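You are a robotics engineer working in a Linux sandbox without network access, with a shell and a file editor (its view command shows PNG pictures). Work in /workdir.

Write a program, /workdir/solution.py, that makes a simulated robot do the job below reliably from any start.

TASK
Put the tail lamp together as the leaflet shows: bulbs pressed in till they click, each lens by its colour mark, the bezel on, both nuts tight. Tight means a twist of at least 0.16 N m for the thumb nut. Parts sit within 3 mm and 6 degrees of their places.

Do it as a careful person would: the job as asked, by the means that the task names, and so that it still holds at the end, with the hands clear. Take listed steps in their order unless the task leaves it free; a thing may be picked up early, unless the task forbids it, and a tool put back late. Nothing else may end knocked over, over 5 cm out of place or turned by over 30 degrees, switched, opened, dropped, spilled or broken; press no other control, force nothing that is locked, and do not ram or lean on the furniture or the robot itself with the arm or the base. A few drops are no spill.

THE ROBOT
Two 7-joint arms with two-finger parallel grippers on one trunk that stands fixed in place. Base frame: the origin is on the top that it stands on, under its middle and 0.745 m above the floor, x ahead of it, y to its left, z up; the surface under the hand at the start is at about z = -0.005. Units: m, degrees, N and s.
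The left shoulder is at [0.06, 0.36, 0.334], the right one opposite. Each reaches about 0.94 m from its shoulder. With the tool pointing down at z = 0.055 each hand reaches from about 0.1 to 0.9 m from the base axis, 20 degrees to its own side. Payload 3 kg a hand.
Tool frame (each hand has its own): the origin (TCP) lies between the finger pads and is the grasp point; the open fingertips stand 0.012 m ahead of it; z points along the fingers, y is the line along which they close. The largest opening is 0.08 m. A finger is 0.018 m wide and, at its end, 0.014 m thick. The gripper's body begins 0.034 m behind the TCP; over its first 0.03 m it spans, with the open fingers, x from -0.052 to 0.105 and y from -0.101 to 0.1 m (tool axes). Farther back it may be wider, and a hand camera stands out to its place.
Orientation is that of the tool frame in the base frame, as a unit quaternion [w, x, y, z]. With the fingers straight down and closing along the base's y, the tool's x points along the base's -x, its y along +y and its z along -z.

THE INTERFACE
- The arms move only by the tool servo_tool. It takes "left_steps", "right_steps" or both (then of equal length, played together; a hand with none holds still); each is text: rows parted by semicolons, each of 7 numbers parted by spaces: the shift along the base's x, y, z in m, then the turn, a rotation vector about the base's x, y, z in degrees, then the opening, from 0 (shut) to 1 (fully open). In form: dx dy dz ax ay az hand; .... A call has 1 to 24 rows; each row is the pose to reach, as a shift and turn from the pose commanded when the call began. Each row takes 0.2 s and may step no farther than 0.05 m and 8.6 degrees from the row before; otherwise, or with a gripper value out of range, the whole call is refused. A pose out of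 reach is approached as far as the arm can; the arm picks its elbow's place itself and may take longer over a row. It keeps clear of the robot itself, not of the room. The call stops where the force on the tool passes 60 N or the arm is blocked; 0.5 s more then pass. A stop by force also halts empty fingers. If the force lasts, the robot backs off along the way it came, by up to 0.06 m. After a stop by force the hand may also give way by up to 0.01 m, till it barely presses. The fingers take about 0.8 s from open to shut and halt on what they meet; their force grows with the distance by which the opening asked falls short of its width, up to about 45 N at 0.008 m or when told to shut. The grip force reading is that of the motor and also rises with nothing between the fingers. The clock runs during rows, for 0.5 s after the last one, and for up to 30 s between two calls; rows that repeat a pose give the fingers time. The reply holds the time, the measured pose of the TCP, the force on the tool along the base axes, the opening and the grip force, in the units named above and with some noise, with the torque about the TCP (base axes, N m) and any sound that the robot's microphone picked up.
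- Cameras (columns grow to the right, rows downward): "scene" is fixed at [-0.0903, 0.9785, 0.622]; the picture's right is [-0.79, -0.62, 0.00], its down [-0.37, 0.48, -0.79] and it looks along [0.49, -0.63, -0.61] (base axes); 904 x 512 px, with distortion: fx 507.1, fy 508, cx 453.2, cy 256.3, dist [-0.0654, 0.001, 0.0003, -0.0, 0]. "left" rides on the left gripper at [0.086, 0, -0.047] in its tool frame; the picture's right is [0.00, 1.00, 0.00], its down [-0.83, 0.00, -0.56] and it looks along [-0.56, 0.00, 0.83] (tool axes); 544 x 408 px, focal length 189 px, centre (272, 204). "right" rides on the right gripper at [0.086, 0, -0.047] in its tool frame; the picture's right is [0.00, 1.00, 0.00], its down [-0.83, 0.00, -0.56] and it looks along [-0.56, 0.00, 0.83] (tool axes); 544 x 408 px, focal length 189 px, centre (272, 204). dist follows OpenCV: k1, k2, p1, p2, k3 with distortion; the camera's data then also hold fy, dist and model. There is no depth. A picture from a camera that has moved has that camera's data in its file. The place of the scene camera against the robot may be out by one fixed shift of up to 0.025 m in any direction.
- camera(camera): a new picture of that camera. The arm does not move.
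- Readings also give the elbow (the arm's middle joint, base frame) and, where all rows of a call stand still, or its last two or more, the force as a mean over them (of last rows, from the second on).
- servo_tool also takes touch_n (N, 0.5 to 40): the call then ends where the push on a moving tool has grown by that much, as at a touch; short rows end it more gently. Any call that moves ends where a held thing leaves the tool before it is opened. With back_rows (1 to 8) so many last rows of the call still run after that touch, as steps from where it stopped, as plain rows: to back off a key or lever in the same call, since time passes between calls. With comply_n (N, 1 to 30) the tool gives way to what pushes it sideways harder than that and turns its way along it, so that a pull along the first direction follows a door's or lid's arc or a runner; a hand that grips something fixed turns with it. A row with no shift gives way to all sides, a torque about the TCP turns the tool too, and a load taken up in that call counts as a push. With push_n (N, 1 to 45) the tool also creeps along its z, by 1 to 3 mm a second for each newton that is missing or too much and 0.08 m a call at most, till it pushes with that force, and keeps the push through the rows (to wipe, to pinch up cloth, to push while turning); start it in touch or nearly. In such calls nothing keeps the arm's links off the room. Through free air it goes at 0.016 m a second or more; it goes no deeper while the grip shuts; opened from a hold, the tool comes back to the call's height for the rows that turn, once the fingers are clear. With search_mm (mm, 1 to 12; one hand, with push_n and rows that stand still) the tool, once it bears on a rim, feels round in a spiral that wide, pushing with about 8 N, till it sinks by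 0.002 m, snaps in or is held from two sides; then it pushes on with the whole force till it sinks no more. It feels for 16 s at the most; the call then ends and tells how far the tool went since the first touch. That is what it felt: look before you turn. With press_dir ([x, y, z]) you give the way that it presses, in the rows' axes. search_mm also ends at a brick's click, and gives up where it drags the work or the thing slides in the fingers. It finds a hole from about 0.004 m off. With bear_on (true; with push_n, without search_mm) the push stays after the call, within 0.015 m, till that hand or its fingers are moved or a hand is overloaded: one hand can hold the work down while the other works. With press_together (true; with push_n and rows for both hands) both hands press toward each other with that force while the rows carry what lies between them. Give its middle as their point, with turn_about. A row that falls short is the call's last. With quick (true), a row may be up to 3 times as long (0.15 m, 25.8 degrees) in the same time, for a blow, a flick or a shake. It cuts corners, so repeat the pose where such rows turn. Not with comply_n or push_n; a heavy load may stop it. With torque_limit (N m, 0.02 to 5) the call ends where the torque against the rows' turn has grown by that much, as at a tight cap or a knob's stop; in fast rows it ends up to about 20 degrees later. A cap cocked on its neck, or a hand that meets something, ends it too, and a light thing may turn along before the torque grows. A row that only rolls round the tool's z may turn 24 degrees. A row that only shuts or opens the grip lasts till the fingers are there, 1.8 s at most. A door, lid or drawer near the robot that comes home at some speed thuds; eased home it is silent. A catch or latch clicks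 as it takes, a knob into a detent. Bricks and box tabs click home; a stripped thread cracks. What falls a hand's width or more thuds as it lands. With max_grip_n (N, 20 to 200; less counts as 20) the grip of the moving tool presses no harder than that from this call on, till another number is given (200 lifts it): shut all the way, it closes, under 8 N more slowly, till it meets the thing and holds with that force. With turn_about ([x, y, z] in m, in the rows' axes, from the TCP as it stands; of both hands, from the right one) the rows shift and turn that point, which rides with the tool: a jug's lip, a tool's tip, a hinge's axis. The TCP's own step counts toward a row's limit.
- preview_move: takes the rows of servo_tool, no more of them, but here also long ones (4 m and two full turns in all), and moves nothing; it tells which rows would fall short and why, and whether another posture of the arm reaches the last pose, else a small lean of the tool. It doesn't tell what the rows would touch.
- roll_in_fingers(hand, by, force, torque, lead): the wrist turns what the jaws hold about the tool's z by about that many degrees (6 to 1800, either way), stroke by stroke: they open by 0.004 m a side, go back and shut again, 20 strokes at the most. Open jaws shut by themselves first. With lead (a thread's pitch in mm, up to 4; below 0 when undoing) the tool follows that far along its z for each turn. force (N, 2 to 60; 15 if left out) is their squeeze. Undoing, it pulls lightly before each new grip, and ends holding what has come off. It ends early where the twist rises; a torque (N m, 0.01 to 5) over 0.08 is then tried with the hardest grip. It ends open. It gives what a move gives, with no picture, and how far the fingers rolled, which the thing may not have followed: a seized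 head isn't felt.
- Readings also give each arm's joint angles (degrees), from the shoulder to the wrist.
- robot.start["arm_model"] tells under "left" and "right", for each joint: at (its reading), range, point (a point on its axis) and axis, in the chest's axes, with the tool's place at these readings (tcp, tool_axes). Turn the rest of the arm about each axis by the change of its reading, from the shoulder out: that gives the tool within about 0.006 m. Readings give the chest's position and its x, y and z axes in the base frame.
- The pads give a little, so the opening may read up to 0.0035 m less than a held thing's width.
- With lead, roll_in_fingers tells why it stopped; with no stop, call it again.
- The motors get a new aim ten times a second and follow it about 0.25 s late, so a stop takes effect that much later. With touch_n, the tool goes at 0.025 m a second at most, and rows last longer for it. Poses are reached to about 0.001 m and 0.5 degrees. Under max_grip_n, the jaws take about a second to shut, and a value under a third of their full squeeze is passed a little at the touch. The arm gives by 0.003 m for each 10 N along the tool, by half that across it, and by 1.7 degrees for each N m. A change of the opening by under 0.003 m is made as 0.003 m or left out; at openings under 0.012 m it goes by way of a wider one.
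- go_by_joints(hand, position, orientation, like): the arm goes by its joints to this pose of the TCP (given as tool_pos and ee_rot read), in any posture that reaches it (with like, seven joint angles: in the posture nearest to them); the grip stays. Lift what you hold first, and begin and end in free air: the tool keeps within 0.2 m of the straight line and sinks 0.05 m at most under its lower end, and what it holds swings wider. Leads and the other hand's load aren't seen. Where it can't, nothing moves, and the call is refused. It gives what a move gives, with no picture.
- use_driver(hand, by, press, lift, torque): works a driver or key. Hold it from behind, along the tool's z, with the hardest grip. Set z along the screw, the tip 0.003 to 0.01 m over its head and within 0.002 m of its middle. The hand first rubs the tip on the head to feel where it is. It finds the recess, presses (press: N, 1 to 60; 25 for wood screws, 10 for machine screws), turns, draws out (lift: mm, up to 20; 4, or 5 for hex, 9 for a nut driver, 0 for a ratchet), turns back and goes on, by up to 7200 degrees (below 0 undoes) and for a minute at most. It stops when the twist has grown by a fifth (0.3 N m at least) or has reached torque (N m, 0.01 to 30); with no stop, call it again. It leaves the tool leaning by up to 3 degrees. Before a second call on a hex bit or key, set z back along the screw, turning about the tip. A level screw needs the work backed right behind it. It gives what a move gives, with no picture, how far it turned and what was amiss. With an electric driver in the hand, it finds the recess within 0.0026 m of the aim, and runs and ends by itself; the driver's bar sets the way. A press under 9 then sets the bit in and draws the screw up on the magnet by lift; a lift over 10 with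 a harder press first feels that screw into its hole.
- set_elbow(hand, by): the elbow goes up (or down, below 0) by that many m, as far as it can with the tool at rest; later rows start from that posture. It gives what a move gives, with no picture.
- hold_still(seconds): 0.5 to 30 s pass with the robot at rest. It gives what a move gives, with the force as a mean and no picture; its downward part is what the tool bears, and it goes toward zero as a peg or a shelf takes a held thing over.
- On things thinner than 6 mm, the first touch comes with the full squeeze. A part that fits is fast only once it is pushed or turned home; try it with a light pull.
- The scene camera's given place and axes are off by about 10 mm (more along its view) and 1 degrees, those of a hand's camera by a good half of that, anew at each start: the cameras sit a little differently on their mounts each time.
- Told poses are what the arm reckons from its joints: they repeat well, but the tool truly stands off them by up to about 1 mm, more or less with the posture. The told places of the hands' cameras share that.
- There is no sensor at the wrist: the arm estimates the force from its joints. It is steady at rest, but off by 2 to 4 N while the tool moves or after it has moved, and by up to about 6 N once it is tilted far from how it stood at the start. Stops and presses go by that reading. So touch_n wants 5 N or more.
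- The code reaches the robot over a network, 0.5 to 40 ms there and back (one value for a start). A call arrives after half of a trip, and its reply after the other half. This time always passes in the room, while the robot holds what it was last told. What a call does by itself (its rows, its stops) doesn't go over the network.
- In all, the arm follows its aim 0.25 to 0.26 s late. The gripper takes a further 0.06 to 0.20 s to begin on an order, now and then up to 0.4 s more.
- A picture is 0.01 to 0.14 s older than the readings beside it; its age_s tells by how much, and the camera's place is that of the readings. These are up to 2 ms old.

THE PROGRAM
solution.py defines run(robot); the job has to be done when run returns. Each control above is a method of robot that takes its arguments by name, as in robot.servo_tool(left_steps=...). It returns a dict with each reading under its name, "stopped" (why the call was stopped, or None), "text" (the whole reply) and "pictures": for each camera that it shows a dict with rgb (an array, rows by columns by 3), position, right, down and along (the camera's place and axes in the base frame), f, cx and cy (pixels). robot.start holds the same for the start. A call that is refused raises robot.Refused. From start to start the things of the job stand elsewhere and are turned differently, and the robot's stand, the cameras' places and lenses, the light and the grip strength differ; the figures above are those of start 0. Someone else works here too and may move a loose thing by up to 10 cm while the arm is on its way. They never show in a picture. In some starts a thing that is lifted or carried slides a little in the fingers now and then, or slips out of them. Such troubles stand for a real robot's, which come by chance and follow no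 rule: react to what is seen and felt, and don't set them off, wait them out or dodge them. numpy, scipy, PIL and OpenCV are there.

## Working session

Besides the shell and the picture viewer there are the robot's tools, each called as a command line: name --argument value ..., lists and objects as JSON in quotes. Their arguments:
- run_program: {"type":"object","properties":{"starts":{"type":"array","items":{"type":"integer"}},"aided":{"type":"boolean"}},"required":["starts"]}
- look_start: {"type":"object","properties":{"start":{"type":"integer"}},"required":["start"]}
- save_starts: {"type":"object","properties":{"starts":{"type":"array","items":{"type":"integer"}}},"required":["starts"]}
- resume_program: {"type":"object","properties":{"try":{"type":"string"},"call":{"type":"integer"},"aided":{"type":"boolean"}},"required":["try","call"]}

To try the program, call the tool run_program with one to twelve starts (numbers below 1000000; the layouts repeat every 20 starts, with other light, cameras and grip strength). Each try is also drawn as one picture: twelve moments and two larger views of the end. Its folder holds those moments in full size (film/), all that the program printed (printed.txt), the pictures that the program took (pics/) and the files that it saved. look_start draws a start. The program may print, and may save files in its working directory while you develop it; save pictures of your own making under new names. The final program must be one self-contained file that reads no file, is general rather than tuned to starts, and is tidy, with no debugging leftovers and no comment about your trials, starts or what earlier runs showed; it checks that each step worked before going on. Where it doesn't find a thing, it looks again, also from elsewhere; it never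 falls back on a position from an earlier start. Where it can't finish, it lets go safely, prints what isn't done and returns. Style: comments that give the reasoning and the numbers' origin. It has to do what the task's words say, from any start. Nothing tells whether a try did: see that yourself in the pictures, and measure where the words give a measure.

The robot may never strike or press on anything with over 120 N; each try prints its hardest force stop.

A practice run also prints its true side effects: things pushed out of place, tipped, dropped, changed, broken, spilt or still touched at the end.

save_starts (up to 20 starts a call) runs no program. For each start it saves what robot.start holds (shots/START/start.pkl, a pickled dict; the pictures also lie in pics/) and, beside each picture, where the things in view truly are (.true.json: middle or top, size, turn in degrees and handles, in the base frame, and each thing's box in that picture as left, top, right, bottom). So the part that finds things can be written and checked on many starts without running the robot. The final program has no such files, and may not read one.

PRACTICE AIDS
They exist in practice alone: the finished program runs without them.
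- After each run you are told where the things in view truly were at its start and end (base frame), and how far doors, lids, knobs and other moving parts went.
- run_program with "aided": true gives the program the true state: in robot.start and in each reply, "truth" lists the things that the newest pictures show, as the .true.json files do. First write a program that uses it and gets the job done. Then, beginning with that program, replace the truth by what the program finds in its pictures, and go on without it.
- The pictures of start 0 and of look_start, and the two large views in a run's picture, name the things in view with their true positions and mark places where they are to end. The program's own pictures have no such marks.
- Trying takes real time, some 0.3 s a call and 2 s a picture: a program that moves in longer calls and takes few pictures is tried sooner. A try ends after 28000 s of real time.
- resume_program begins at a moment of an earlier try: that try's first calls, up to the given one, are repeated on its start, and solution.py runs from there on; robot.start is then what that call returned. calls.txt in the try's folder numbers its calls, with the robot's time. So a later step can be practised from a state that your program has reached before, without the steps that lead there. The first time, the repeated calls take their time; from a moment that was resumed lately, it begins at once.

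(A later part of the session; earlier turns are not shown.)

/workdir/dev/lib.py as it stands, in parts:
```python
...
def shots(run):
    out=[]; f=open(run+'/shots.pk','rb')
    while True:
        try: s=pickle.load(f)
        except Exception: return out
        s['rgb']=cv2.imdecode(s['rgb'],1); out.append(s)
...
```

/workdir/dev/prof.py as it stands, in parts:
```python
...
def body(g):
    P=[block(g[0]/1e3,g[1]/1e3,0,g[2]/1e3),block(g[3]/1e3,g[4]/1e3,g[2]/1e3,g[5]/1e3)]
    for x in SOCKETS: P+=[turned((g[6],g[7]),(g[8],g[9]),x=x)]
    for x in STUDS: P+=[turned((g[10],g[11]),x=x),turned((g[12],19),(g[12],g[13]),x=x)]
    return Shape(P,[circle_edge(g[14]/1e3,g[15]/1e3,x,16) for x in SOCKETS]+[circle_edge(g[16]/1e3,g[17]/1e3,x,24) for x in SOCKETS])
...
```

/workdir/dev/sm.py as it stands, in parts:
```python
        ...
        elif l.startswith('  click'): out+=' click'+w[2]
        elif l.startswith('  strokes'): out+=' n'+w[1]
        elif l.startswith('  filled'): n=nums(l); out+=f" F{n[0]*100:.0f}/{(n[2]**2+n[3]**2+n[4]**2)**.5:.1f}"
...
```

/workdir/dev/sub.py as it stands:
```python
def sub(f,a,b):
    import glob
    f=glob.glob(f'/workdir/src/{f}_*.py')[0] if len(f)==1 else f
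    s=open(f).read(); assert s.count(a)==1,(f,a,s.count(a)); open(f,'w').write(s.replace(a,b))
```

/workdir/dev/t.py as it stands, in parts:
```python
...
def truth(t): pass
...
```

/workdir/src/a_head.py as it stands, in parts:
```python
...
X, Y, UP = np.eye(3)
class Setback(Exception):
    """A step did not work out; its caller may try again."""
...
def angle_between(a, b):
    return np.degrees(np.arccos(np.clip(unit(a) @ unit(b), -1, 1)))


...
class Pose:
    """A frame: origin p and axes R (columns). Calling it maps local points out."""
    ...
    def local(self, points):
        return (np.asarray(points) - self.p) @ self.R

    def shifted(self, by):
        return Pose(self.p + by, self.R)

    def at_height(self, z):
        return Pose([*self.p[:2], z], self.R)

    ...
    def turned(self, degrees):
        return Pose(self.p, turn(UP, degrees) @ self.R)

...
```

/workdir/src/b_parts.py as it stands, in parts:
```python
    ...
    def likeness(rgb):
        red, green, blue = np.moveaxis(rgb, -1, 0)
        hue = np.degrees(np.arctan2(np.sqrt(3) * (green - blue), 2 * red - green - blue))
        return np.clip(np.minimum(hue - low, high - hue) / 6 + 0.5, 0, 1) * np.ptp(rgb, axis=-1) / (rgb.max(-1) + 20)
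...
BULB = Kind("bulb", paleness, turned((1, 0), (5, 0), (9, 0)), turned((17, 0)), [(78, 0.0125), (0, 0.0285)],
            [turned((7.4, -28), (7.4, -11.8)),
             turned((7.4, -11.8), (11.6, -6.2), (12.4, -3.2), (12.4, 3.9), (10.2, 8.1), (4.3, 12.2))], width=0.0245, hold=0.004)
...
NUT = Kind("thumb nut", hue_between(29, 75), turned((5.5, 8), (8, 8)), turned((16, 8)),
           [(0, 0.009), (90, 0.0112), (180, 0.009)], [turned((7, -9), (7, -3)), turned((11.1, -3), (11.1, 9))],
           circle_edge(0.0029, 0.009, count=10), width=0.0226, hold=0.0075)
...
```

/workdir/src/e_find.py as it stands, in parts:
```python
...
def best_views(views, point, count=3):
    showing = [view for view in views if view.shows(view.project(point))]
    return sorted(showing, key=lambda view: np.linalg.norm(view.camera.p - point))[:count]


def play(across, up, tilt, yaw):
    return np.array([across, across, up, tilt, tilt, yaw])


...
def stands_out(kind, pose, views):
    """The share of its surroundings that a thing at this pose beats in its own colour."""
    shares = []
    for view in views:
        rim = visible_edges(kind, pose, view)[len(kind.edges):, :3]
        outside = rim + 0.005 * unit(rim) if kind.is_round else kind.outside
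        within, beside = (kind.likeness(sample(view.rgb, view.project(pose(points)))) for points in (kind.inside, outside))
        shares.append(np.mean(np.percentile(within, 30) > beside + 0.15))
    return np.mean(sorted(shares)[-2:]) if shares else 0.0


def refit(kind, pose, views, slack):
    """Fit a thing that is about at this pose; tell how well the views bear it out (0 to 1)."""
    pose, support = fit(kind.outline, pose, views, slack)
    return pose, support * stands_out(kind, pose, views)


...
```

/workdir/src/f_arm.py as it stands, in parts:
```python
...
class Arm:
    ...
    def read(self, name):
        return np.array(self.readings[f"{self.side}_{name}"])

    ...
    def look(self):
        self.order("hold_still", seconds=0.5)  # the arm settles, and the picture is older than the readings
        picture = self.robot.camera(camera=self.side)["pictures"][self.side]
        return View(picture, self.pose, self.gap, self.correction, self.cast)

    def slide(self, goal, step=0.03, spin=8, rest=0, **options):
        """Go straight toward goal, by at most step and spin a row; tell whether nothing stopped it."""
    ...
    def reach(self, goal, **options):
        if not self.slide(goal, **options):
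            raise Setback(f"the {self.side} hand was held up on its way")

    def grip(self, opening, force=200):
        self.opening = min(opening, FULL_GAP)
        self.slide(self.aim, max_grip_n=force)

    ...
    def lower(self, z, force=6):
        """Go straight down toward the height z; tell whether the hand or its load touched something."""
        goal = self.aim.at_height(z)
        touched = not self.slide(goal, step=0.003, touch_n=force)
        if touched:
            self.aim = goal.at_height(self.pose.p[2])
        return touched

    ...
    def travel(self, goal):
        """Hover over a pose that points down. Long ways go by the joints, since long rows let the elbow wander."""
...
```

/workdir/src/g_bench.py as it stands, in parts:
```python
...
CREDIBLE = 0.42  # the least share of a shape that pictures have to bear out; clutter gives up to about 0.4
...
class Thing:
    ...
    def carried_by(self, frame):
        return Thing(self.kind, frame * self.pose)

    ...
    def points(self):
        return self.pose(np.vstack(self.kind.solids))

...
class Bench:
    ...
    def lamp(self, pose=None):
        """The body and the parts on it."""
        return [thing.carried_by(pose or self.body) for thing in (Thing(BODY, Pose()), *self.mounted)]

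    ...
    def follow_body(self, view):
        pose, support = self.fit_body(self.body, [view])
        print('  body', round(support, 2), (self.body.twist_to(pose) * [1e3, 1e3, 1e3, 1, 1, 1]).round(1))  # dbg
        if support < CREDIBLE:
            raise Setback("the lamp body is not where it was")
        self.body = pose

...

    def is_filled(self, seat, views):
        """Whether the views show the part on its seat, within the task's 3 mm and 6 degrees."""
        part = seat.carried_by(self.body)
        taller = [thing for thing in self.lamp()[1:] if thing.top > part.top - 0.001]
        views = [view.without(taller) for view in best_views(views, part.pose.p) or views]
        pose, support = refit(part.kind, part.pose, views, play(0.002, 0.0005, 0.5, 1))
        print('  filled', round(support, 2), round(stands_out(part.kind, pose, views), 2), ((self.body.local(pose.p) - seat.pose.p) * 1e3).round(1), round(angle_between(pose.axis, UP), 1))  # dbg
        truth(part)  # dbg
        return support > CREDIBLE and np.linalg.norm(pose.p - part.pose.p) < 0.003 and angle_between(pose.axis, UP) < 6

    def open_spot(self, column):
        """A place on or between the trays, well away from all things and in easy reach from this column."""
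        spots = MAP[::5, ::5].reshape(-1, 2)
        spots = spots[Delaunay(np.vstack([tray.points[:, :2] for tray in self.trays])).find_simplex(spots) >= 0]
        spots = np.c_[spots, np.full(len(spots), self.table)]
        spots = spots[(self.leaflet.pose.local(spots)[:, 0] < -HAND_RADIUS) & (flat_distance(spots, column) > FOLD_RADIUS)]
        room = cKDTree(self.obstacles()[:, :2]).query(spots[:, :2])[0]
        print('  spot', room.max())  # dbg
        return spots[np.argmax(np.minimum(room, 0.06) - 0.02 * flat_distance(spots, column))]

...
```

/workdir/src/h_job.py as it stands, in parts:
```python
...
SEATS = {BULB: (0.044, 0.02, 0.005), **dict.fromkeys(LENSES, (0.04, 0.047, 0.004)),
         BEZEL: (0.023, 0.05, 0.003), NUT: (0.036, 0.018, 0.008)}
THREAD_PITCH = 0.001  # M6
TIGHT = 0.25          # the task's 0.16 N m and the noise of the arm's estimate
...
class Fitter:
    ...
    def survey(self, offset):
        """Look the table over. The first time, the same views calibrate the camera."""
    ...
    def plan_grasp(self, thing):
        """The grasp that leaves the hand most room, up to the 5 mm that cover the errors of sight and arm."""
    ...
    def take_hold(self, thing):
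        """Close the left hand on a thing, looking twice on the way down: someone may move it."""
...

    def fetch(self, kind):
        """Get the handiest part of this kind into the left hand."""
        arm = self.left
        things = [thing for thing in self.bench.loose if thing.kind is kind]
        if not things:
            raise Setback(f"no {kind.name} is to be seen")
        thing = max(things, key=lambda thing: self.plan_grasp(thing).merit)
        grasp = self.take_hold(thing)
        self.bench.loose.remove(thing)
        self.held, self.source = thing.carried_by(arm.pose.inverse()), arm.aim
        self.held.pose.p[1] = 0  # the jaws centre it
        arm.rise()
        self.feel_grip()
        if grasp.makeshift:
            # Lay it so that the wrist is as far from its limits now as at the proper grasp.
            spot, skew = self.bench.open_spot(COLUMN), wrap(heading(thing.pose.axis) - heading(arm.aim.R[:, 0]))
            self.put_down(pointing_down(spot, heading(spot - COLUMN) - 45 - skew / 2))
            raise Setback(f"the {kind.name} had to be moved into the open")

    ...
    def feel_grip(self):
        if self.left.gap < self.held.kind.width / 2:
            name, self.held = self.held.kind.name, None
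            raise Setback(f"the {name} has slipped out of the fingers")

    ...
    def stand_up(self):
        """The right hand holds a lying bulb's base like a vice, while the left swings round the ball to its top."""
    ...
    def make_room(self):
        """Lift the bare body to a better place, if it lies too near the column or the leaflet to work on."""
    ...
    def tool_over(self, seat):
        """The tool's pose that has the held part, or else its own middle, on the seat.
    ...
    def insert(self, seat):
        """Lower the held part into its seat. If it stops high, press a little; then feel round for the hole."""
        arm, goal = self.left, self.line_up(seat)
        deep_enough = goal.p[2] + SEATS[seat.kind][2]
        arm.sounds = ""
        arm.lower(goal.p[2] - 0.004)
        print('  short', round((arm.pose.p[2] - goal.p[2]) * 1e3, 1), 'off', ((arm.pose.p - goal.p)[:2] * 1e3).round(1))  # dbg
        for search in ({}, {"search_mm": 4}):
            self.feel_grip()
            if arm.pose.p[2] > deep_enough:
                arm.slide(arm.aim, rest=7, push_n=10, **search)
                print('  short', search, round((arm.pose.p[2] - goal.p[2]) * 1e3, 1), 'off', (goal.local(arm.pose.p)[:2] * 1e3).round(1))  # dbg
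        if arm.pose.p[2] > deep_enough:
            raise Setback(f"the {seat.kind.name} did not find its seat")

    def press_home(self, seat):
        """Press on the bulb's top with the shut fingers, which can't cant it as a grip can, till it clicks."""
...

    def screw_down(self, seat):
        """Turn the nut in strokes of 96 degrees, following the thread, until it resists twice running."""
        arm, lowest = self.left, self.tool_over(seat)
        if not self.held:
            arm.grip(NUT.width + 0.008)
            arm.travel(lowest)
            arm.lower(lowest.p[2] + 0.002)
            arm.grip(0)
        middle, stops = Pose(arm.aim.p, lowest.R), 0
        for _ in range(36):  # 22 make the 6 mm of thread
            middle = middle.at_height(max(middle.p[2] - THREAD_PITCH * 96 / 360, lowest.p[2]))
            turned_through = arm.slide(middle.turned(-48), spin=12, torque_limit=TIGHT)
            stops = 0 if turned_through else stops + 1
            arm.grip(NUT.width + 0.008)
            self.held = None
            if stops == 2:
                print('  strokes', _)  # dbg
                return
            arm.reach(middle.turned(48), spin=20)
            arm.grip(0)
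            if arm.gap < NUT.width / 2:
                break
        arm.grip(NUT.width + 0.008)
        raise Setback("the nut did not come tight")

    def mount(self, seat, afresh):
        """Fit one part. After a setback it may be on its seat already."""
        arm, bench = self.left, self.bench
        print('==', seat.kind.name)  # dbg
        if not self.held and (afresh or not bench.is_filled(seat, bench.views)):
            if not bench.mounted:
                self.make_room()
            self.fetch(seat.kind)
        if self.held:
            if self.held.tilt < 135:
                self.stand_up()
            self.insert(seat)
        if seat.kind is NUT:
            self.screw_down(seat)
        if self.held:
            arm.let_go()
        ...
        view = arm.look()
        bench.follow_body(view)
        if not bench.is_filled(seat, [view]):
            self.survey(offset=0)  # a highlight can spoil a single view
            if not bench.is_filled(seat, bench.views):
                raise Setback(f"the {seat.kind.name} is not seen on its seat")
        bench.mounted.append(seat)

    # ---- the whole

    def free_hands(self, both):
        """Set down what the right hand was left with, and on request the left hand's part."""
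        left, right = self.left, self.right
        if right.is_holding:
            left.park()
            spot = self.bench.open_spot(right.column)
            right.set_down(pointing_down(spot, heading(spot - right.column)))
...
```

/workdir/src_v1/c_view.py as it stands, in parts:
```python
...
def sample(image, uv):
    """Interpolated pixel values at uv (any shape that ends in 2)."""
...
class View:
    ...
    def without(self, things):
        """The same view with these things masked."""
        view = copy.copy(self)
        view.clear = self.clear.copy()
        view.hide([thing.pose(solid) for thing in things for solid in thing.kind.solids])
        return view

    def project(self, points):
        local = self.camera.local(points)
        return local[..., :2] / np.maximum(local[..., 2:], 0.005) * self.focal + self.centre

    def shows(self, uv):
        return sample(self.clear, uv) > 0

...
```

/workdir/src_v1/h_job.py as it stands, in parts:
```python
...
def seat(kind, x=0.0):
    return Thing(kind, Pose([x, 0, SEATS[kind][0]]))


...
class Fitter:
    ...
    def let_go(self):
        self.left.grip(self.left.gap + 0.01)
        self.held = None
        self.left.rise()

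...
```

```bash
cd /workdir && cat > dev/tr.py <<'E'
exec(open('dev/lib.py').read())
for r in sorted(glob.glob('runs/'+sys.argv[1])):
    S=shots(r); last=None; print(r[5:],end=': ')
    for i,s in enumerate(S):
        for t in s['truth'] or []:
            if sys.argv[2] in t['name']:
                now=np.r_[np.array(t['centre'])*1e3,t['yaw']]
                if last is None or abs(now-last).max()>float(sys.argv[3]): last=now; print(s['tag'],np.int32(now.round()).tolist(),end=' ')
    print()
E
python3 dev/tr.py '024*' 'lamp body' 1.1; grep -E "^==|torque grew" runs/024_start3/log.txt | tail -9 | sed -e 's/left_s=//' -e 's/ t[0-9.]* servo//' | cut -c1-150; python3 - <<'E'
import re,glob,numpy as np
# torque noise along free strokes
for d in sorted(glob.glob('/workdir/runs/024*'))+['/workdir/runs/017_start5']:
    L=[l for l in open(d+'/log.txt') if l.startswith('#') and ' Tz' in l]; T=[float(re.search(r'Tz(\S+)',l)[1]) for l in L]
    D=[T[i]-T[i-1] for i,l in enumerate(L) if 'torque=' in l and 'grew' not in l]; G=[T[i]-T[i-1] for i,l in enumerate(L) if 'max_gr=200' in l]
    print(d[-7:],len(D),np.mean(D).round(3),np.std(D).round(3),'grip',np.std(G).round(3),'stops',sum('torque grew' in l for l in L))
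for d in sorted(glob.glob('/workdir/runs/024_start[012]')):
    L=open(d+'/log.txt').read().split('\n'); i=[k for k,l in enumerate(L) if 'max_gr=30' in l][0]; print([re.search(r'F\[[^]]*\]',l)[0] for l in L[i:i+5]])
E
```

```text
024_start0: #6 [313, 262, 14, -58] #49 [333, 261, 14, -68] #856 [335, 261, 14, -68] 
024_start1: #6 [275, 348, 10, 146] #49 [315, 348, 10, 111] #762 [315, 350, 10, 111] 
024_start2: #6 [316, 247, 15, 159] #49 [335, 247, 15, 113] 
024_start3: #6 [350, 276, 17, -81] #601 [349, 278, 17, -82] #734 [352, 279, 17, -84] 
== red lens
== white lens
== bezel
== thumb nut
#592 l 8x[0 0 -0.0003 0 -0 -96 0] torque=0.25 -> [0.3354 0.386 0.04] F[0.8 2.6 0.6] Tz0.27 g0.0223/49.9 q[-26 22 32 150 134 -16 11] stopped in row 2 (
#596 l 9x[0 0 -0.0001 -0 -0 -96 0] torque=0.25 -> [0.3347 0.3855 0.0413] F[0.7 1.8 0.9] Tz0.03 g0.0223/50.3 q[-26 22 32 150 134 -16 12] stopped in row
== thumb nut
#725 l 8x[0 0 -0.0003 0 -0 -96 0] torque=0.25 -> [0.364 0.1699 0.0411] F[1.2 0.2 0.2] Tz-0.01 g0.0223/50.0 q[33 13 0 162 4 5 -33] stopped in row 4 (le
#729 l 8x[0 0 -0.0003 0 0 -96 0] torque=0.25 -> [0.3643 0.1715 0.0409] F[-1.9 0.0 2.4] Tz0.0 g0.0223/50.0 q[39 13 -4 162 12 5 -12] stopped in row 2 (l
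_start0 43 -0.038 0.102 grip 0.066 stops 8
_start1 45 -0.015 0.066 grip 0.06 stops 5
_start2 24 -0.057 0.111 grip 0.096 stops 7
_start3 46 -0.027 0.073 grip 0.063 stops 4
_start5 23 -0.017 0.086 grip 0.123 stops 2
['F[0.8 1.5 0.3]', 'F[2.0 1.7 -16.5]', 'F[-0.6 1.3 -19.0]', 'F[-0.6 1.1 -18.3]', 'F[-0.8 1.6 -0.8]']
['F[0.0 -1.1 1.1]', 'F[-0.6 0.4 -11.3]', 'F[0.5 -0.2 -10.7]', 'F[-0.3 -0.8 -9.7]', 'F[0.0 -0.9 0.6]']
['F[-0.6 1.2 5.1]', 'F[0.7 0.1 -16.7]', 'F[-1.3 0.4 -17.1]', 'F[-1.9 0.0 -16.5]', 'F[-0.7 -0.6 -0.5]']
```

```bash
cd /workdir && python3 - <<'E'
exec(open('dev/sub.py').read())
sub('g','return self.pose(np.vstack(self.kind.solids))','return self.pose(np.vstack(self.kind.solids + [self.kind.edges[:, :3]]))')
sub('e','''        within, beside = (kind.likeness(sample(view.rgb, view.project(pose(points)))) for points in (kind.inside, outside))
        shares.append(np.mean(np.percentile(within, 30) > beside + 0.15))
''','''        pixels = (view.project(pose(points)) for points in (kind.inside, outside))
        within, beside = (kind.likeness(sample(view.rgb, uv))[view.shows(uv)] for uv in pixels)
        if len(within) and len(beside):
            shares.append(np.mean(np.percentile(within, 30) > beside + 0.15))
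''')
s=open('src/g_bench.py').read()
a=s.index('    def is_filled('); b=s.index('    def open_spot(')
s=s[:a]+'''    def near_seat(self, seat, views):
        """The part that the views show on its seat or within a few mm of it, if any."""
        part = seat.carried_by(self.body)
        taller = [thing for thing in self.lamp()[1:] if thing.top > part.top - 0.001]
        views = [view.without(taller) for view in best_views(views, part.pose.p)]
        # With its height kept, a part that sits too high shows in a single view as shifted.
        pose, score = refit(part.kind, part.pose, views, play(0.002, 0.003 if len(views) > 1 else 0.0003, 1, 1))
        print('  filled', round(score, 2), round(stands_out(part.kind, pose, views), 2), ((self.body.local(pose.p) - seat.pose.p) * 1e3).round(1), round(angle_between(pose.axis, UP), 1))  # dbg
        truth(part)  # dbg
        return Thing(part.kind, pose) if score > CREDIBLE else None

    def sits_on(self, part, seat, high=0.003):
        """Whether a part was seen, and within the task's 3 mm and 6 degrees of its place."""
        if not part:
            return False
        off = self.body.local(part.pose.p) - seat.pose.p
        return np.hypot(*off[:2]) < 0.003 and off[2] < high and part.tilt < 6

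'''+s[b:]
open('src/g_bench.py','w').write(s)
s=open('src/h_job.py').read()
a=s.index('    def screw_down('); b=s.index('    # ---- the whole')
s=s[:a]+'''    def screw_down(self, seat):
        """Turn the nut in strokes, following the thread, until it is tight.

        Over a long stroke the torque reading can drift by as much as the limit, so after
        a stop the nut has to resist three short twists as well, each with a fresh grip.
        """
        arm, opening = self.left, NUT.width + 0.008
        if self.held:  # the thread has to catch before the fingers let go
            arm.slide(arm.aim.turned(-STROKE), torque_limit=TIGHT)
            self.held = None
        else:
            arm.grip(opening)
            arm.travel(self.tool_over(seat))
            self.bench.follow_body(arm.look())
            arm.travel(self.tool_over(seat))
            arm.lower(self.tool_over(seat).p[2] + 0.002)
        lowest, stops = self.tool_over(seat), 0
        middle = Pose(arm.pose.p, lowest.R)
        arm.grip(opening)
        for _ in range(50):  # 23 long strokes make the 6 mm of thread
            half, spin = (5, 4) if stops else (STROKE, 8)
            arm.reach(middle.turned(half))
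            arm.grip(0, 35)  # harder, the jolt at the stop turns the whole lamp
            if arm.gap < NUT.width / 2:
                break
            middle = middle.at_height(max(middle.p[2] - THREAD_PITCH * half / 180, lowest.p[2]))
            stops = 0 if arm.slide(middle.turned(-half), spin=spin, torque_limit=TIGHT) else stops + 1
            print('  stops', stops)  # dbg
            arm.grip(opening)
            if stops == 4:
                return
        arm.grip(opening)
        raise Setback("the nut did not come tight")

    def mount(self, seat, afresh):
        """Fit one part. After a setback it may be on its seat already, or caught on that seat's rim."""
        arm, bench = self.left, self.bench
        print('==', seat.kind.name)  # dbg
        part = None if afresh or self.held else bench.near_seat(seat, bench.views)
        if not self.held and not bench.sits_on(part, seat, SEATS[seat.kind][2]):
            if not bench.mounted and not part:
                self.make_room()
            self.fetch(part or self.handiest(seat.kind))
        if self.held:
            if self.held.tilt < 135:
                self.stand_up()
            self.insert(seat)
        if seat.kind is NUT:
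            self.screw_down(seat)
        if self.held:
            arm.let_go()
            self.held = None
        if seat.kind is BULB:
            self.press_home(seat)
        self.inspect(seat)
        bench.mounted.append(seat)

    def inspect(self, seat):
        """See that a part sits on its seat; from all round, if one view leaves a doubt, as a highlight can."""
        bench = self.bench
        self.left.travel(self.tool_over(seat))
        view = self.left.look()
        bench.follow_body(view)
        if not bench.sits_on(bench.near_seat(seat, [view]), seat):
            self.survey(offset=0)
            if not bench.sits_on(bench.near_seat(seat, bench.views), seat):
                raise Setback(f"the {seat.kind.name} is not seen on its seat")

'''+s[b:]
a=s.index('    def fetch('); b=s.index('        self.held, self.source =')
s=s[:a]+'''    def handiest(self, kind):
        things = [thing for thing in self.bench.loose if thing.kind is kind]
        if not things:
            raise Setback(f"no {kind.name} is to be seen")
        return max(things, key=lambda thing: self.plan_grasp(thing).merit)

    def fetch(self, thing):
        """Get a part into the left hand."""
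        arm, grasp = self.left, self.take_hold(thing)
        self.bench.loose = [other for other in self.bench.loose if other is not thing]
'''+s[b:]
open('src/h_job.py','w').write(s)
sub('h','''raise Setback(f"the {kind.name} had to be moved''','''raise Setback(f"the {thing.kind.name} had to be moved''')
sub('h','''        arm.lower(goal.p[2] - 0.004)
        print('  short', round((arm.pose.p[2] - goal.p[2]) * 1e3, 1), 'off', ((arm.pose.p - goal.p)[:2] * 1e3).round(1))  # dbg
        for search in ({}, {"search_mm": 4}):
            self.feel_grip()
            if arm.pose.p[2] > deep_enough:
                arm.slide(arm.aim, rest=7, push_n=10, **search)
                print('  short', search, round((arm.pose.p[2] - goal.p[2]) * 1e3, 1), 'off', (goal.local(arm.pose.p)[:2] * 1e3).round(1))  # dbg
        if arm.pose.p[2] > deep_enough:
            raise Setback(f"the {seat.kind.name} did not find its seat")
''','''        for force in (6, 12, None, 12):
            if force:
                arm.lower(goal.p[2] - 0.004, force)
            else:
                arm.slide(arm.aim, rest=7, push_n=10, search_mm=4)
            print('  short', force or 'search', round((arm.pose.p[2] - goal.p[2]) * 1e3, 1), 'off', (goal.local(arm.pose.p)[:2] * 1e3).round(1))  # dbg
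            self.feel_grip()
            if arm.pose.p[2] < deep_enough:
                return
        raise Setback(f"the {seat.kind.name} did not find its seat")
''')
sub('dev/sm.py','''        elif l.startswith('  strokes'): out+=' n'+w[1]''','''        elif l.startswith('  stops'): out+=w[1].replace('0','.')''')
E
bash dev/build.sh
```

```text
(no output)
```

run_program --starts '[4,6,7,8,9,10]' --aided true

```text
start 4: the program crashed; ended at 598 s after 414 calls; force stops 0; side effects: none; picture: runs/025_start4/film.png
truly, at the start (base frame, m): lamp body middle [0.323, 0.175, 0.012], turned 51.0 degrees; orange lens middle [0.385, 0.409, 0.02], turned -88.0 degrees; red lens middle [0.38, 0.579, 0.02], turned -88.0 degrees; white lens middle [0.392, 0.494, 0.02], turned -88.0 degrees; chrome bezel middle [0.336, -0.155, 0.008], turned 1.0 degrees; pearl bulb middle [0.264, 0.57, 0.008], turned 87.0 degrees; pearl bulb middle [0.3, 0.54, 0.008], turned 146.0 degrees; pearl bulb middle [0.231, 0.511, 0.008], turned 134.0 degrees; thumb nut middle [0.245, 0.389, 0.006], turned 25.0 degrees; thumb nut middle [0.318, -0.23, 0.006], turned -89.0 degrees; tail lamp leaflet middle [0.603, 0.068, 0.125], turned -90.0 degrees; black parts tray middle [0.342, 0.493, 0.0], turned -88.0 degrees
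truly, at the end (base frame, m): lamp body middle [0.265, 0.132, 0.012], turned 51.0 degrees; orange lens middle [0.23, 0.088, 0.032], turned -178.0 degrees; red lens middle [0.265, 0.132, 0.032], turned 174.0 degrees; white lens middle [0.3, 0.176, 0.032], turned 162.0 degrees; chrome bezel middle [0.264, 0.132, 0.016], turned 51.0 degrees; thumb nut middle [0.245, 0.389, 0.006], turned 25.0 degrees; thumb nut middle [0.314, -0.237, 0.006], turned -99.0 degrees; black parts tray middle [0.342, 0.493, 0.0], turned -88.0 degrees; red t-shirt middle [0.338, -0.421, 0.022], its own corners (two of the hem, then the upper outer ends) [[0.36, -0.431, -0.002], [0.331, -0.418, 0.049], [0.238, -0.423, -0.002], [0.434, -0.415, -0.002]], the middle of its top edge [0.244, -0.338, 0.0], 23% lying open; shallow basket middle [0.339, -0.408, 0.018], turned 2.0 degrees
calls 414 shots 56 cpu 27
Traceback (most recent call last):
  File "solution.py", line 1393, in run
    try: _run(spy)
         ~~~~^^^^^
  File "solution.py", line 1360, in run
    fitter.work()
    ~~~~~~~~~~~^^
  File "solution.py", line 1337, in work
    self.mount(seat, afresh=not setbacks)
    ~~~~~~~~~~^^^^^^^^^^^^^^^^^^^^^^^^^^^
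  File "solution.py", line 1287, in mount
    self.screw_down(seat)
    ~~~~~~~~~~~~~~~^^^^^^
  File "solution.py", line 1247, in screw_down
    arm.slide(arm.aim.turned(-STROKE), torque_limit=TIGHT)
                              ^^^^^^
NameError: name 'STROKE' is not defined

start 6: the program crashed; ended at 710 s after 488 calls; force stops 0; side effects: none; picture: runs/025_start6/film.png
truly, at the start (base frame, m): lamp body middle [0.304, 0.14, 0.014], turned 46.0 degrees; orange lens middle [0.363, 0.35, 0.022], turned -94.0 degrees; red lens middle [0.376, 0.52, 0.022], turned -94.0 degrees; white lens middle [0.38, 0.434, 0.022], turned -94.0 degrees; chrome bezel middle [0.334, -0.17, 0.01], turned -18.0 degrees; pearl bulb middle [0.222, 0.514, 0.01], turned -132.0 degrees; pearl bulb middle [0.303, 0.488, 0.01], turned 113.0 degrees; pearl bulb middle [0.233, 0.456, 0.01], turned 52.0 degrees; thumb nut middle [0.268, 0.344, 0.008], turned -94.0 degrees; thumb nut middle [0.292, -0.235, 0.008], turned -108.0 degrees; tail lamp leaflet middle [0.61, 0.1, 0.127], turned -88.0 degrees; black parts tray middle [0.33, 0.438, 0.002], turned -94.0 degrees; black parts tray middle [0.325, -0.199, 0.002], turned -108.0 degrees
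truly, at the end (base frame, m): lamp body middle [0.304, 0.139, 0.014], turned 46.0 degrees; orange lens middle [0.265, 0.099, 0.034], turned -159.0 degrees; red lens middle [0.304, 0.139, 0.034], turned 151.0 degrees; white lens middle [0.343, 0.179, 0.034], turned 162.0 degrees; chrome bezel middle [0.303, 0.138, 0.018], turned -134.0 degrees; thumb nut middle [0.269, 0.343, 0.008], turned -88.0 degrees; red t-shirt middle [0.34, -0.469, 0.023], its own corners (two of the hem, then the upper outer ends) [[0.362, -0.479, 0.0], [0.333, -0.466, 0.051], [0.24, -0.47, 0.0], [0.436, -0.463, 0.0]], the middle of its top edge [0.246, -0.385, 0.002], 23% lying open; shallow basket middle [0.341, -0.456, 0.02], turned 2.0 degrees; black parts tray middle [0.33, 0.438, 0.002], turned -94.0 degrees
calls 488 shots 63 cpu 37
Traceback (most recent call last):
  File "solution.py", line 1393, in run
    try: _run(spy)
         ~~~~^^^^^
  File "solution.py", line 1360, in run
    fitter.work()
    ~~~~~~~~~~~^^
  File "solution.py", line 1337, in work
    self.mount(seat, afresh=not setbacks)
    ~~~~~~~~~~^^^^^^^^^^^^^^^^^^^^^^^^^^^
  File "solution.py", line 1287, in mount
    self.screw_down(seat)
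    ~~~~~~~~~~~~~~~^^^^^^
  File "solution.py", line 1247, in screw_down
    arm.slide(arm.aim.turned(-STROKE), torque_limit=TIGHT)
                              ^^^^^^
NameError: name 'STROKE' is not defined

start 7: the program crashed; ended at 840 s after 584 calls; force stops 2, the hardest at 79 N; side effects: none; picture: runs/025_start7/film.png
truly, at the start (base frame, m): lamp body middle [0.311, 0.12, 0.015], turned 166.0 degrees; orange lens middle [0.45, 0.356, 0.023], turned -96.0 degrees; red lens middle [0.467, 0.525, 0.023], turned -96.0 degrees; white lens middle [0.468, 0.44, 0.023], turned -96.0 degrees; chrome bezel middle [0.308, -0.194, 0.011], turned -4.0 degrees; pearl bulb middle [0.351, 0.531, 0.011], turned -61.0 degrees; pearl bulb middle [0.405, 0.489, 0.011], turned -71.0 degrees; pearl bulb middle [0.294, 0.408, 0.011], turned -119.0 degrees; thumb nut middle [0.354, 0.353, 0.009], turned -96.0 degrees; black parts tray middle [0.418, 0.445, 0.003], turned -96.0 degrees; tail lamp leaflet middle [0.616, 0.037, 0.128], turned -101.0 degrees
truly, at the end (base frame, m): lamp body middle [0.312, 0.12, 0.015], turned 166.0 degrees; orange lens middle [0.366, 0.106, 0.035], turned -58.0 degrees; red lens middle [0.312, 0.12, 0.035], turned -88.0 degrees; white lens middle [0.258, 0.134, 0.035], turned 99.0 degrees; chrome bezel middle [0.312, 0.12, 0.019], turned 166.0 degrees; thumb nut middle [0.354, 0.352, 0.009], turned -87.0 degrees; red t-shirt middle [0.296, -0.461, 0.024], its own corners (two of the hem, then the upper outer ends) [[0.317, -0.474, 0.001], [0.289, -0.457, 0.052], [0.196, -0.45, 0.001], [0.392, -0.467, 0.001]], the middle of its top edge [0.214, -0.366, 0.003], 23% lying open; shallow basket middle [0.299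, -0.448, 0.021], turned -6.0 degrees; black parts tray middle [0.419, 0.445, 0.003], turned -96.0 degrees
calls 584 shots 80 cpu 53
Traceback (most recent call last):
  File "solution.py", line 1393, in run
    try: _run(spy)
         ~~~~^^^^^
  File "solution.py", line 1360, in run
    fitter.work()
    ~~~~~~~~~~~^^
  File "solution.py", line 1337, in work
    self.mount(seat, afresh=not setbacks)
    ~~~~~~~~~~^^^^^^^^^^^^^^^^^^^^^^^^^^^
  File "solution.py", line 1287, in mount
    self.screw_down(seat)
    ~~~~~~~~~~~~~~~^^^^^^
  File "solution.py", line 1247, in screw_down
    arm.slide(arm.aim.turned(-STROKE), torque_limit=TIGHT)
                              ^^^^^^
NameError: name 'STROKE' is not defined

start 8: the program crashed; ended at 717 s after 506 calls; force stops 0; side effects: none; picture: runs/025_start8/film.png
truly, at the start (base frame, m): lamp body middle [0.29, 0.356, 0.01], turned 153.0 degrees; orange lens middle [0.355, 0.546, 0.018], turned -87.0 degrees; red lens middle [0.345, 0.715, 0.018], turned -87.0 degrees; white lens middle [0.36, 0.631, 0.018], turned -87.0 degrees; chrome bezel middle [0.339, -0.023, 0.006], turned 6.0 degrees; pearl bulb middle [0.212, 0.704, 0.006], turned 136.0 degrees; pearl bulb middle [0.297, 0.661, 0.006], turned 90.0 degrees; pearl bulb middle [0.214, 0.606, 0.006], turned 143.0 degrees; thumb nut middle [0.261, 0.527, 0.004], turned -87.0 degrees; thumb nut middle [0.328, -0.1, 0.004], turned -84.0 degrees; tail lamp leaflet middle [0.579, 0.293, 0.123], turned -87.0 degrees; black parts tray middle [0.31, 0.628, -0.002], turned -87.0 degrees; black parts tray middle [0.343, -0.053, -0.002], turned -84.0 degrees
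truly, at the end (base frame, m): lamp body middle [0.329, 0.345, 0.01], turned 117.0 degrees; orange lens middle [0.355, 0.295, 0.03], turned 50.0 degrees; red lens middle [0.329, 0.345, 0.03], turned 20.0 degrees; white lens middle [0.304, 0.395, 0.03], turned 32.0 degrees; chrome bezel middle [0.33, 0.345, 0.014], turned -63.0 degrees; thumb nut middle [0.261, 0.527, 0.004], turned -87.0 degrees; thumb nut middle [0.328, -0.101, 0.004], turned -84.0 degrees; black parts tray middle [0.31, 0.628, -0.002], turned -87.0 degrees; red t-shirt middle [0.33, -0.285, 0.019], its own corners (two of the hem, then the upper outer ends) [[0.353, -0.295, -0.004], [0.323, -0.282, 0.047], [0.23, -0.29, -0.004], [0.426, -0.277, -0.004]], the middle of its top edge [0.234, -0.204, -0.002], 23% lying open
calls 506 shots 51 cpu 16
Traceback (most recent call last):
  File "solution.py", line 1393, in run
    try: _run(spy)
         ~~~~^^^^^
  File "solution.py", line 1360, in run
    fitter.work()
    ~~~~~~~~~~~^^
  File "solution.py", line 1337, in work
    self.mount(seat, afresh=not setbacks)
    ~~~~~~~~~~^^^^^^^^^^^^^^^^^^^^^^^^^^^
  File "solution.py", line 1287, in mount
    self.screw_down(seat)
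    ~~~~~~~~~~~~~~~^^^^^^
  File "solution.py", line 1247, in screw_down
    arm.slide(arm.aim.turned(-STROKE), torque_limit=TIGHT)
                              ^^^^^^
NameError: name 'STROKE' is not defined

start 9: the program crashed; ended at 1021 s after 687 calls; force stops 0; side effects: none; picture: runs/025_start9/film.png
truly, at the start (base frame, m): lamp body middle [0.312, 0.223, 0.015], turned 44.0 degrees; orange lens middle [0.314, 0.548, 0.024], turned -82.0 degrees; red lens middle [0.291, 0.716, 0.024], turned -82.0 degrees; white lens middle [0.312, 0.633, 0.024], turned -82.0 degrees; chrome bezel middle [0.323, -0.033, 0.011], turned 11.0 degrees; pearl bulb middle [0.207, 0.688, 0.012], turned 7.0 degrees; pearl bulb middle [0.204, 0.649, 0.021], turned -82.0 degrees; pearl bulb middle [0.245, 0.599, 0.012], turned 115.0 degrees; thumb nut middle [0.243, 0.457, 0.005], turned -6.0 degrees; thumb nut middle [0.318, -0.11, 0.009], turned -79.0 degrees; tail lamp leaflet middle [0.577, 0.242, 0.129], turned -80.0 degrees; black parts tray middle [0.263, 0.626, 0.003], turned -82.0 degrees; black parts tray middle [0.329, -0.062, 0.003], turned -79.0 degrees; picking tray middle [0.188, 0.616, -0.144], turned -83.0 degrees
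truly, at the end (base frame, m): lamp body middle [0.301, 0.221, 0.015], turned 48.0 degrees; orange lens middle [0.263, 0.179, 0.036], turned -24.0 degrees; red lens middle [0.301, 0.221, 0.036], turned -24.0 degrees; white lens middle [0.338, 0.263, 0.036], turned -36.0 degrees; chrome bezel middle [0.3, 0.221, 0.019], turned -132.0 degrees; thumb nut middle [0.243, 0.457, 0.005], turned -6.0 degrees; thumb nut middle [0.318, -0.11, 0.009], turned -78.0 degrees; black parts tray middle [0.263, 0.626, 0.003], turned -82.0 degrees; red t-shirt middle [0.366, -0.297, 0.025], its own corners (two of the hem, then the upper outer ends) [[0.388, -0.305, 0.002], [0.358, -0.295, 0.053], [0.266, -0.309, 0.001], [0.46, -0.282, 0.001]], the middle of its top edge [0.263, -0.224, 0.004], 23% lying open
calls 687 shots 91 cpu 61
Traceback (most recent call last):
  File "solution.py", line 1393, in run
    try: _run(spy)
         ~~~~^^^^^
  File "solution.py", line 1360, in run
    fitter.work()
    ~~~~~~~~~~~^^
  File "solution.py", line 1337, in work
    self.mount(seat, afresh=not setbacks)
    ~~~~~~~~~~^^^^^^^^^^^^^^^^^^^^^^^^^^^
  File "solution.py", line 1287, in mount
    self.screw_down(seat)
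    ~~~~~~~~~~~~~~~^^^^^^
  File "solution.py", line 1247, in screw_down
    arm.slide(arm.aim.turned(-STROKE), torque_limit=TIGHT)
                              ^^^^^^
NameError: name 'STROKE' is not defined

start 10: the program crashed; ended at 774 s after 536 calls; force stops 2, the hardest at 125 N; side effects: none; picture: runs/025_start10/film.png
truly, at the start (base frame, m): lamp body middle [0.404, 0.291, 0.01], turned -73.0 degrees; orange lens middle [0.41, 0.494, 0.019], turned -90.0 degrees; red lens middle [0.409, 0.664, 0.019], turned -90.0 degrees; white lens middle [0.419, 0.579, 0.019], turned -90.0 degrees; chrome bezel middle [0.37, -0.069, 0.006], turned 2.0 degrees; pearl bulb middle [0.244, 0.685, 0.006], turned 172.0 degrees; pearl bulb middle [0.284, 0.604, 0.006], turned -100.0 degrees; pearl bulb middle [0.336, 0.515, 0.006], turned -81.0 degrees; thumb nut middle [0.3, 0.465, 0.004], turned -34.0 degrees; thumb nut middle [0.353, -0.144, 0.004], turned -88.0 degrees; tail lamp leaflet middle [0.612, 0.219, 0.123], turned -92.0 degrees; black parts tray middle [0.369, 0.579, -0.002], turned -90.0 degrees; black parts tray middle [0.371, -0.099, -0.002], turned -88.0 degrees
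truly, at the end (base frame, m): lamp body middle [0.397, 0.293, 0.01], turned -78.0 degrees; orange lens middle [0.385, 0.348, 0.031], turned -138.0 degrees; red lens middle [0.397, 0.293, 0.031], turned -157.0 degrees; white lens middle [0.409, 0.238, 0.031], turned -158.0 degrees; chrome bezel middle [0.397, 0.293, 0.014], turned 102.0 degrees; thumb nut middle [0.3, 0.465, 0.004], turned -34.0 degrees; thumb nut middle [0.353, -0.144, 0.004], turned -86.0 degrees; black parts tray middle [0.369, 0.579, -0.002], turned -90.0 degrees; red t-shirt middle [0.34, -0.334, 0.02], its own corners (two of the hem, then the upper outer ends) [[0.361, -0.345, -0.004], [0.332, -0.331, 0.048], [0.239, -0.334, -0.004], [0.436, -0.331, -0.004]], the middle of its top edge [0.248, -0.248, -0.002], 23% lying open; shallow basket middle [0.341, -0.321, 0.016], turned 0.0 degrees
calls 536 shots 84 cpu 57
Traceback (most recent call last):
  File "solution.py", line 1393, in run
    try: _run(spy)
         ~~~~^^^^^
  File "solution.py", line 1360, in run
    fitter.work()
    ~~~~~~~~~~~^^
  File "solution.py", line 1337, in work
    self.mount(seat, afresh=not setbacks)
    ~~~~~~~~~~^^^^^^^^^^^^^^^^^^^^^^^^^^^
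  File "solution.py", line 1287, in mount
    self.screw_down(seat)
    ~~~~~~~~~~~~~~~^^^^^^
  File "solution.py", line 1247, in screw_down
    arm.slide(arm.aim.turned(-STROKE), torque_limit=TIGHT)
                              ^^^^^^
NameError: name 'STROKE' is not defined
```

```bash
cd /workdir && python3 dev/sm.py '025*'
```

```text
--- 025_start10
bulb: g6.5 r0.35 g0.5M r0.33 !#64 the bulb had to be moved into the open.
bulb: F3/3.3 g6.2 r0.31 h85 h84 h84 s2.4 click1.3 F83/1.0
bulb: g-2.5M r0.34 !#163 the bulb had to be moved into the open.
bulb: F8/2.7 g6.2 r0.32 h90 h83 h88 s2.3 click31.4 F75/1.0
bulb: g-2.6M r0.38 !#261 the bulb had to be moved into the open.
bulb: F7/2.7 g6.1 r0.32 h76 h80 h89 s2.6 click-0.1 F82/1.3
orang: g6.6 r0.38 [#353 LEFT TOOL] !#358 the orange lens has slipped out of the fingers.
orang: F0/6.2 g6.6 r0.40 h75 h63 s0.4 F79/0.9
red: g6.6 r0.46 h74 h72 s0.9 F68/1.0
white: g6.6 r0.42 h69 h72 s1.4 F60/1.5
bezel: g5.1 r0.53 h82 h82 s22.0 s1.5 F80/0.5
thumb: g6.6 r0.58 h75[0.7, -0.1, 9.5, -0.1, -0.0] h76[1.0, -0.2, 9.5, -0.4, -0.0] s12.1 s12.0 SEARCH[6.8, 2.0, -0.2]
Not fitted: 2 thumb nut.
--- 025_start4
bulb: g5.9 r0.23 h90 h73 h88 s0.8 click1.1 F92/1.3
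bulb: g-2.7M r0.30 !#123 the bulb had to be moved into the open.
bulb: F5/1.1 g6.6 r0.36 h95 h77 h71 s1.4 click-0.5 F90/1.3
bulb: g4.9 r0.28 h73[-2.8, 0.1, 8.4, 55.9, -4.4] h82 h82 s11.5 s1.2 click0.2 F86/1.4
orang: g6.6 r0.33 h70 h70 s0.1 F84/0.8
red: g6.5 r0.39 h66 h68 s-0.5 F84/0.5
white: g6.6 r0.36 h68 h66 s1.2 F76/0.4
bezel: g5.0 r0.58 h82 h82 s0.6 F74/0.5
thumb: g6.6 r0.64 h81 h85 s6.3
Not fitted: 2 thumb nut.
--- 025_start6
bulb: g4.9 r0.23 h84 h74 h88 s0.8 click-0.7 F88/1.1
bulb: g4.5 r0.28 h82 h84 h77 s10.7 s0.3 click-0.5 F89/1.3
bulb: fo0.29 !#165 the bulb is not where it was.
bulb: F3/1.8 g1.0M r0.19 !#229 the bulb had to be moved into the open.
bulb: F4/4.3 g6.2 r0.38 h82 h86 h92 s10.8 s-0.0 click-2.5 F82/1.4
orang: g6.6 r0.30 h78 h75 s-0.1 F71/0.6
red: g6.6 r0.35 h64 h63 s-0.3 F79/0.5
white: g6.6 r0.33 h63 h60 s0.7 F72/0.5
bezel: g4.0 r0.60 h80 h77 s0.7 F74/0.3
thumb: g6.6 r0.21 h76 h78 s11.6 s11.5 SEARCH[6.5, 4.2, 0.1]
Not fitted: 2 thumb nut.
--- 025_start7
bulb: g-0.7M r0.37 !#42 the bulb had to be moved into the open.
bulb: F0/6.7 g6.6 r0.32 h97 h87 h78 s1.3 click33.2 F81/1.2
bulb: g-2.7M r0.34 !#140 the bulb had to be moved into the open.
bulb: F3/4.1 g6.6 r0.32 h93 h91 h93 s2.2 click38.1 F84/1.2
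bulb: g-3.2M r0.24 !#246 the bulb had to be moved into the open.
bulb: F5/1.8 g6.2 r0.32 h90 h89 h89 s11.1 s2.0 click36.3 F79/1.2
orang: g6.6 r0.39 h76 h78 s-1.0 F90/0.5
red: g6.6 r0.44 h75 h69 s-0.1 F82/0.5
white: g6.6 r0.42 h70 h68 s-0.7 F88/0.5
bezel: g4.8 r0.61 h85 h83 s28.6 s28.1 SEARCH[19.3, 0.7, 0.3] s19.2 !#481 the bezel did not find its seat.
bezel: h35[-0.2, 1.4, 8.7, -0.1, -0.4] h30[0.4, 1.8, 8.7, 0.2, -0.5] s27.9 s27.8 SEARCH[-1.3, 0.0, 1.4] F78/0.4
thumb: g6.6 r0.30 h81 h81 s6.7
Not fitted: 2 thumb nut.
--- 025_start8
bulb: g6.6 r0.23 g5.9 r0.28 h81 h87 h89 s2.2 click22.5 F85/1.0
bulb: g4.6 r0.38 h93[-0.3, 0.1, 4.9, 53.9, -15.3] h82[-0.8, 0.0, 3.4, 0.9, -8.4] h81[-1.1, 0.1, 3.5, 0.3, -8.8] s2.7 click25.6 F84/0.9
bulb: g4.0 r0.38 h65[-0.3, -0.0, 4.1, 54.2, -14.0] h83 h85 s2.4 click20.7 F83/1.0
orang: g6.6 r0.35 h78 h81 s1.2 F77/0.2
red: g6.6 r0.46 h71 h75 s-0.1 F77/0.2
white: g6.6 r0.41 h77 h73 s0.1 F70/0.6
bezel: g3.8 r0.47 h81 h85 s0.4 F78/0.6
thumb: g6.6 r0.53 h76 h80 s11.8 s11.8 SEARCH[6.6, 2.0, -1.0]
Not fitted: 2 thumb nut.
--- 025_start9
bulb: g6.4 r0.29 g6.4 r0.32 h90 h84 s0.4 click1.0 F81/1.0
bulb: g-0.6M r0.30 !#106 the bulb had to be moved into the open.
bulb: F0/4.4 g6.3 r0.32 h85 h88 h79 s1.2 click-0.3 F77/0.9
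bulb: g-2.0M r0.36 !#221 the bulb had to be moved into the open.
bulb: F12/2.8 g6.4 r0.32 h81 h86 h91 s0.6 click0.4 F78/1.2
orang: fo0.17 !#312 the orange lens is not where it was.
orang: F0/5.4 g6.6 r0.32 h75 h73 s0.4 F82/0.7
red: g6.5 r0.42 h80 h77 s0.0 F77/0.4
white: g6.6 r0.37 h72 h65 s0.2 F84/0.9
bezel: g5.4 r0.47 h91 h89 s28.9 s28.9 SEARCH[28.2, 0.2, 0.0] s28.2 !#505 the bezel did not find its seat.
bezel: h22[1.1, 1.2, 7.7, 0.3, -0.2] h26[0.9, 1.1, 7.7, 0.1, -0.1] s31.1 s29.5 SEARCH[16.8, -0.1, 0.8] s16.6 !#553 the bezel did not find its seat.
bezel: F6/3.2 g4.4 r0.47 h90 h91 s1.0 F80/0.4
thumb: g6.6 r0.54 h70 h73 s10.7 s6.6
Not fitted: 2 thumb nut.
```

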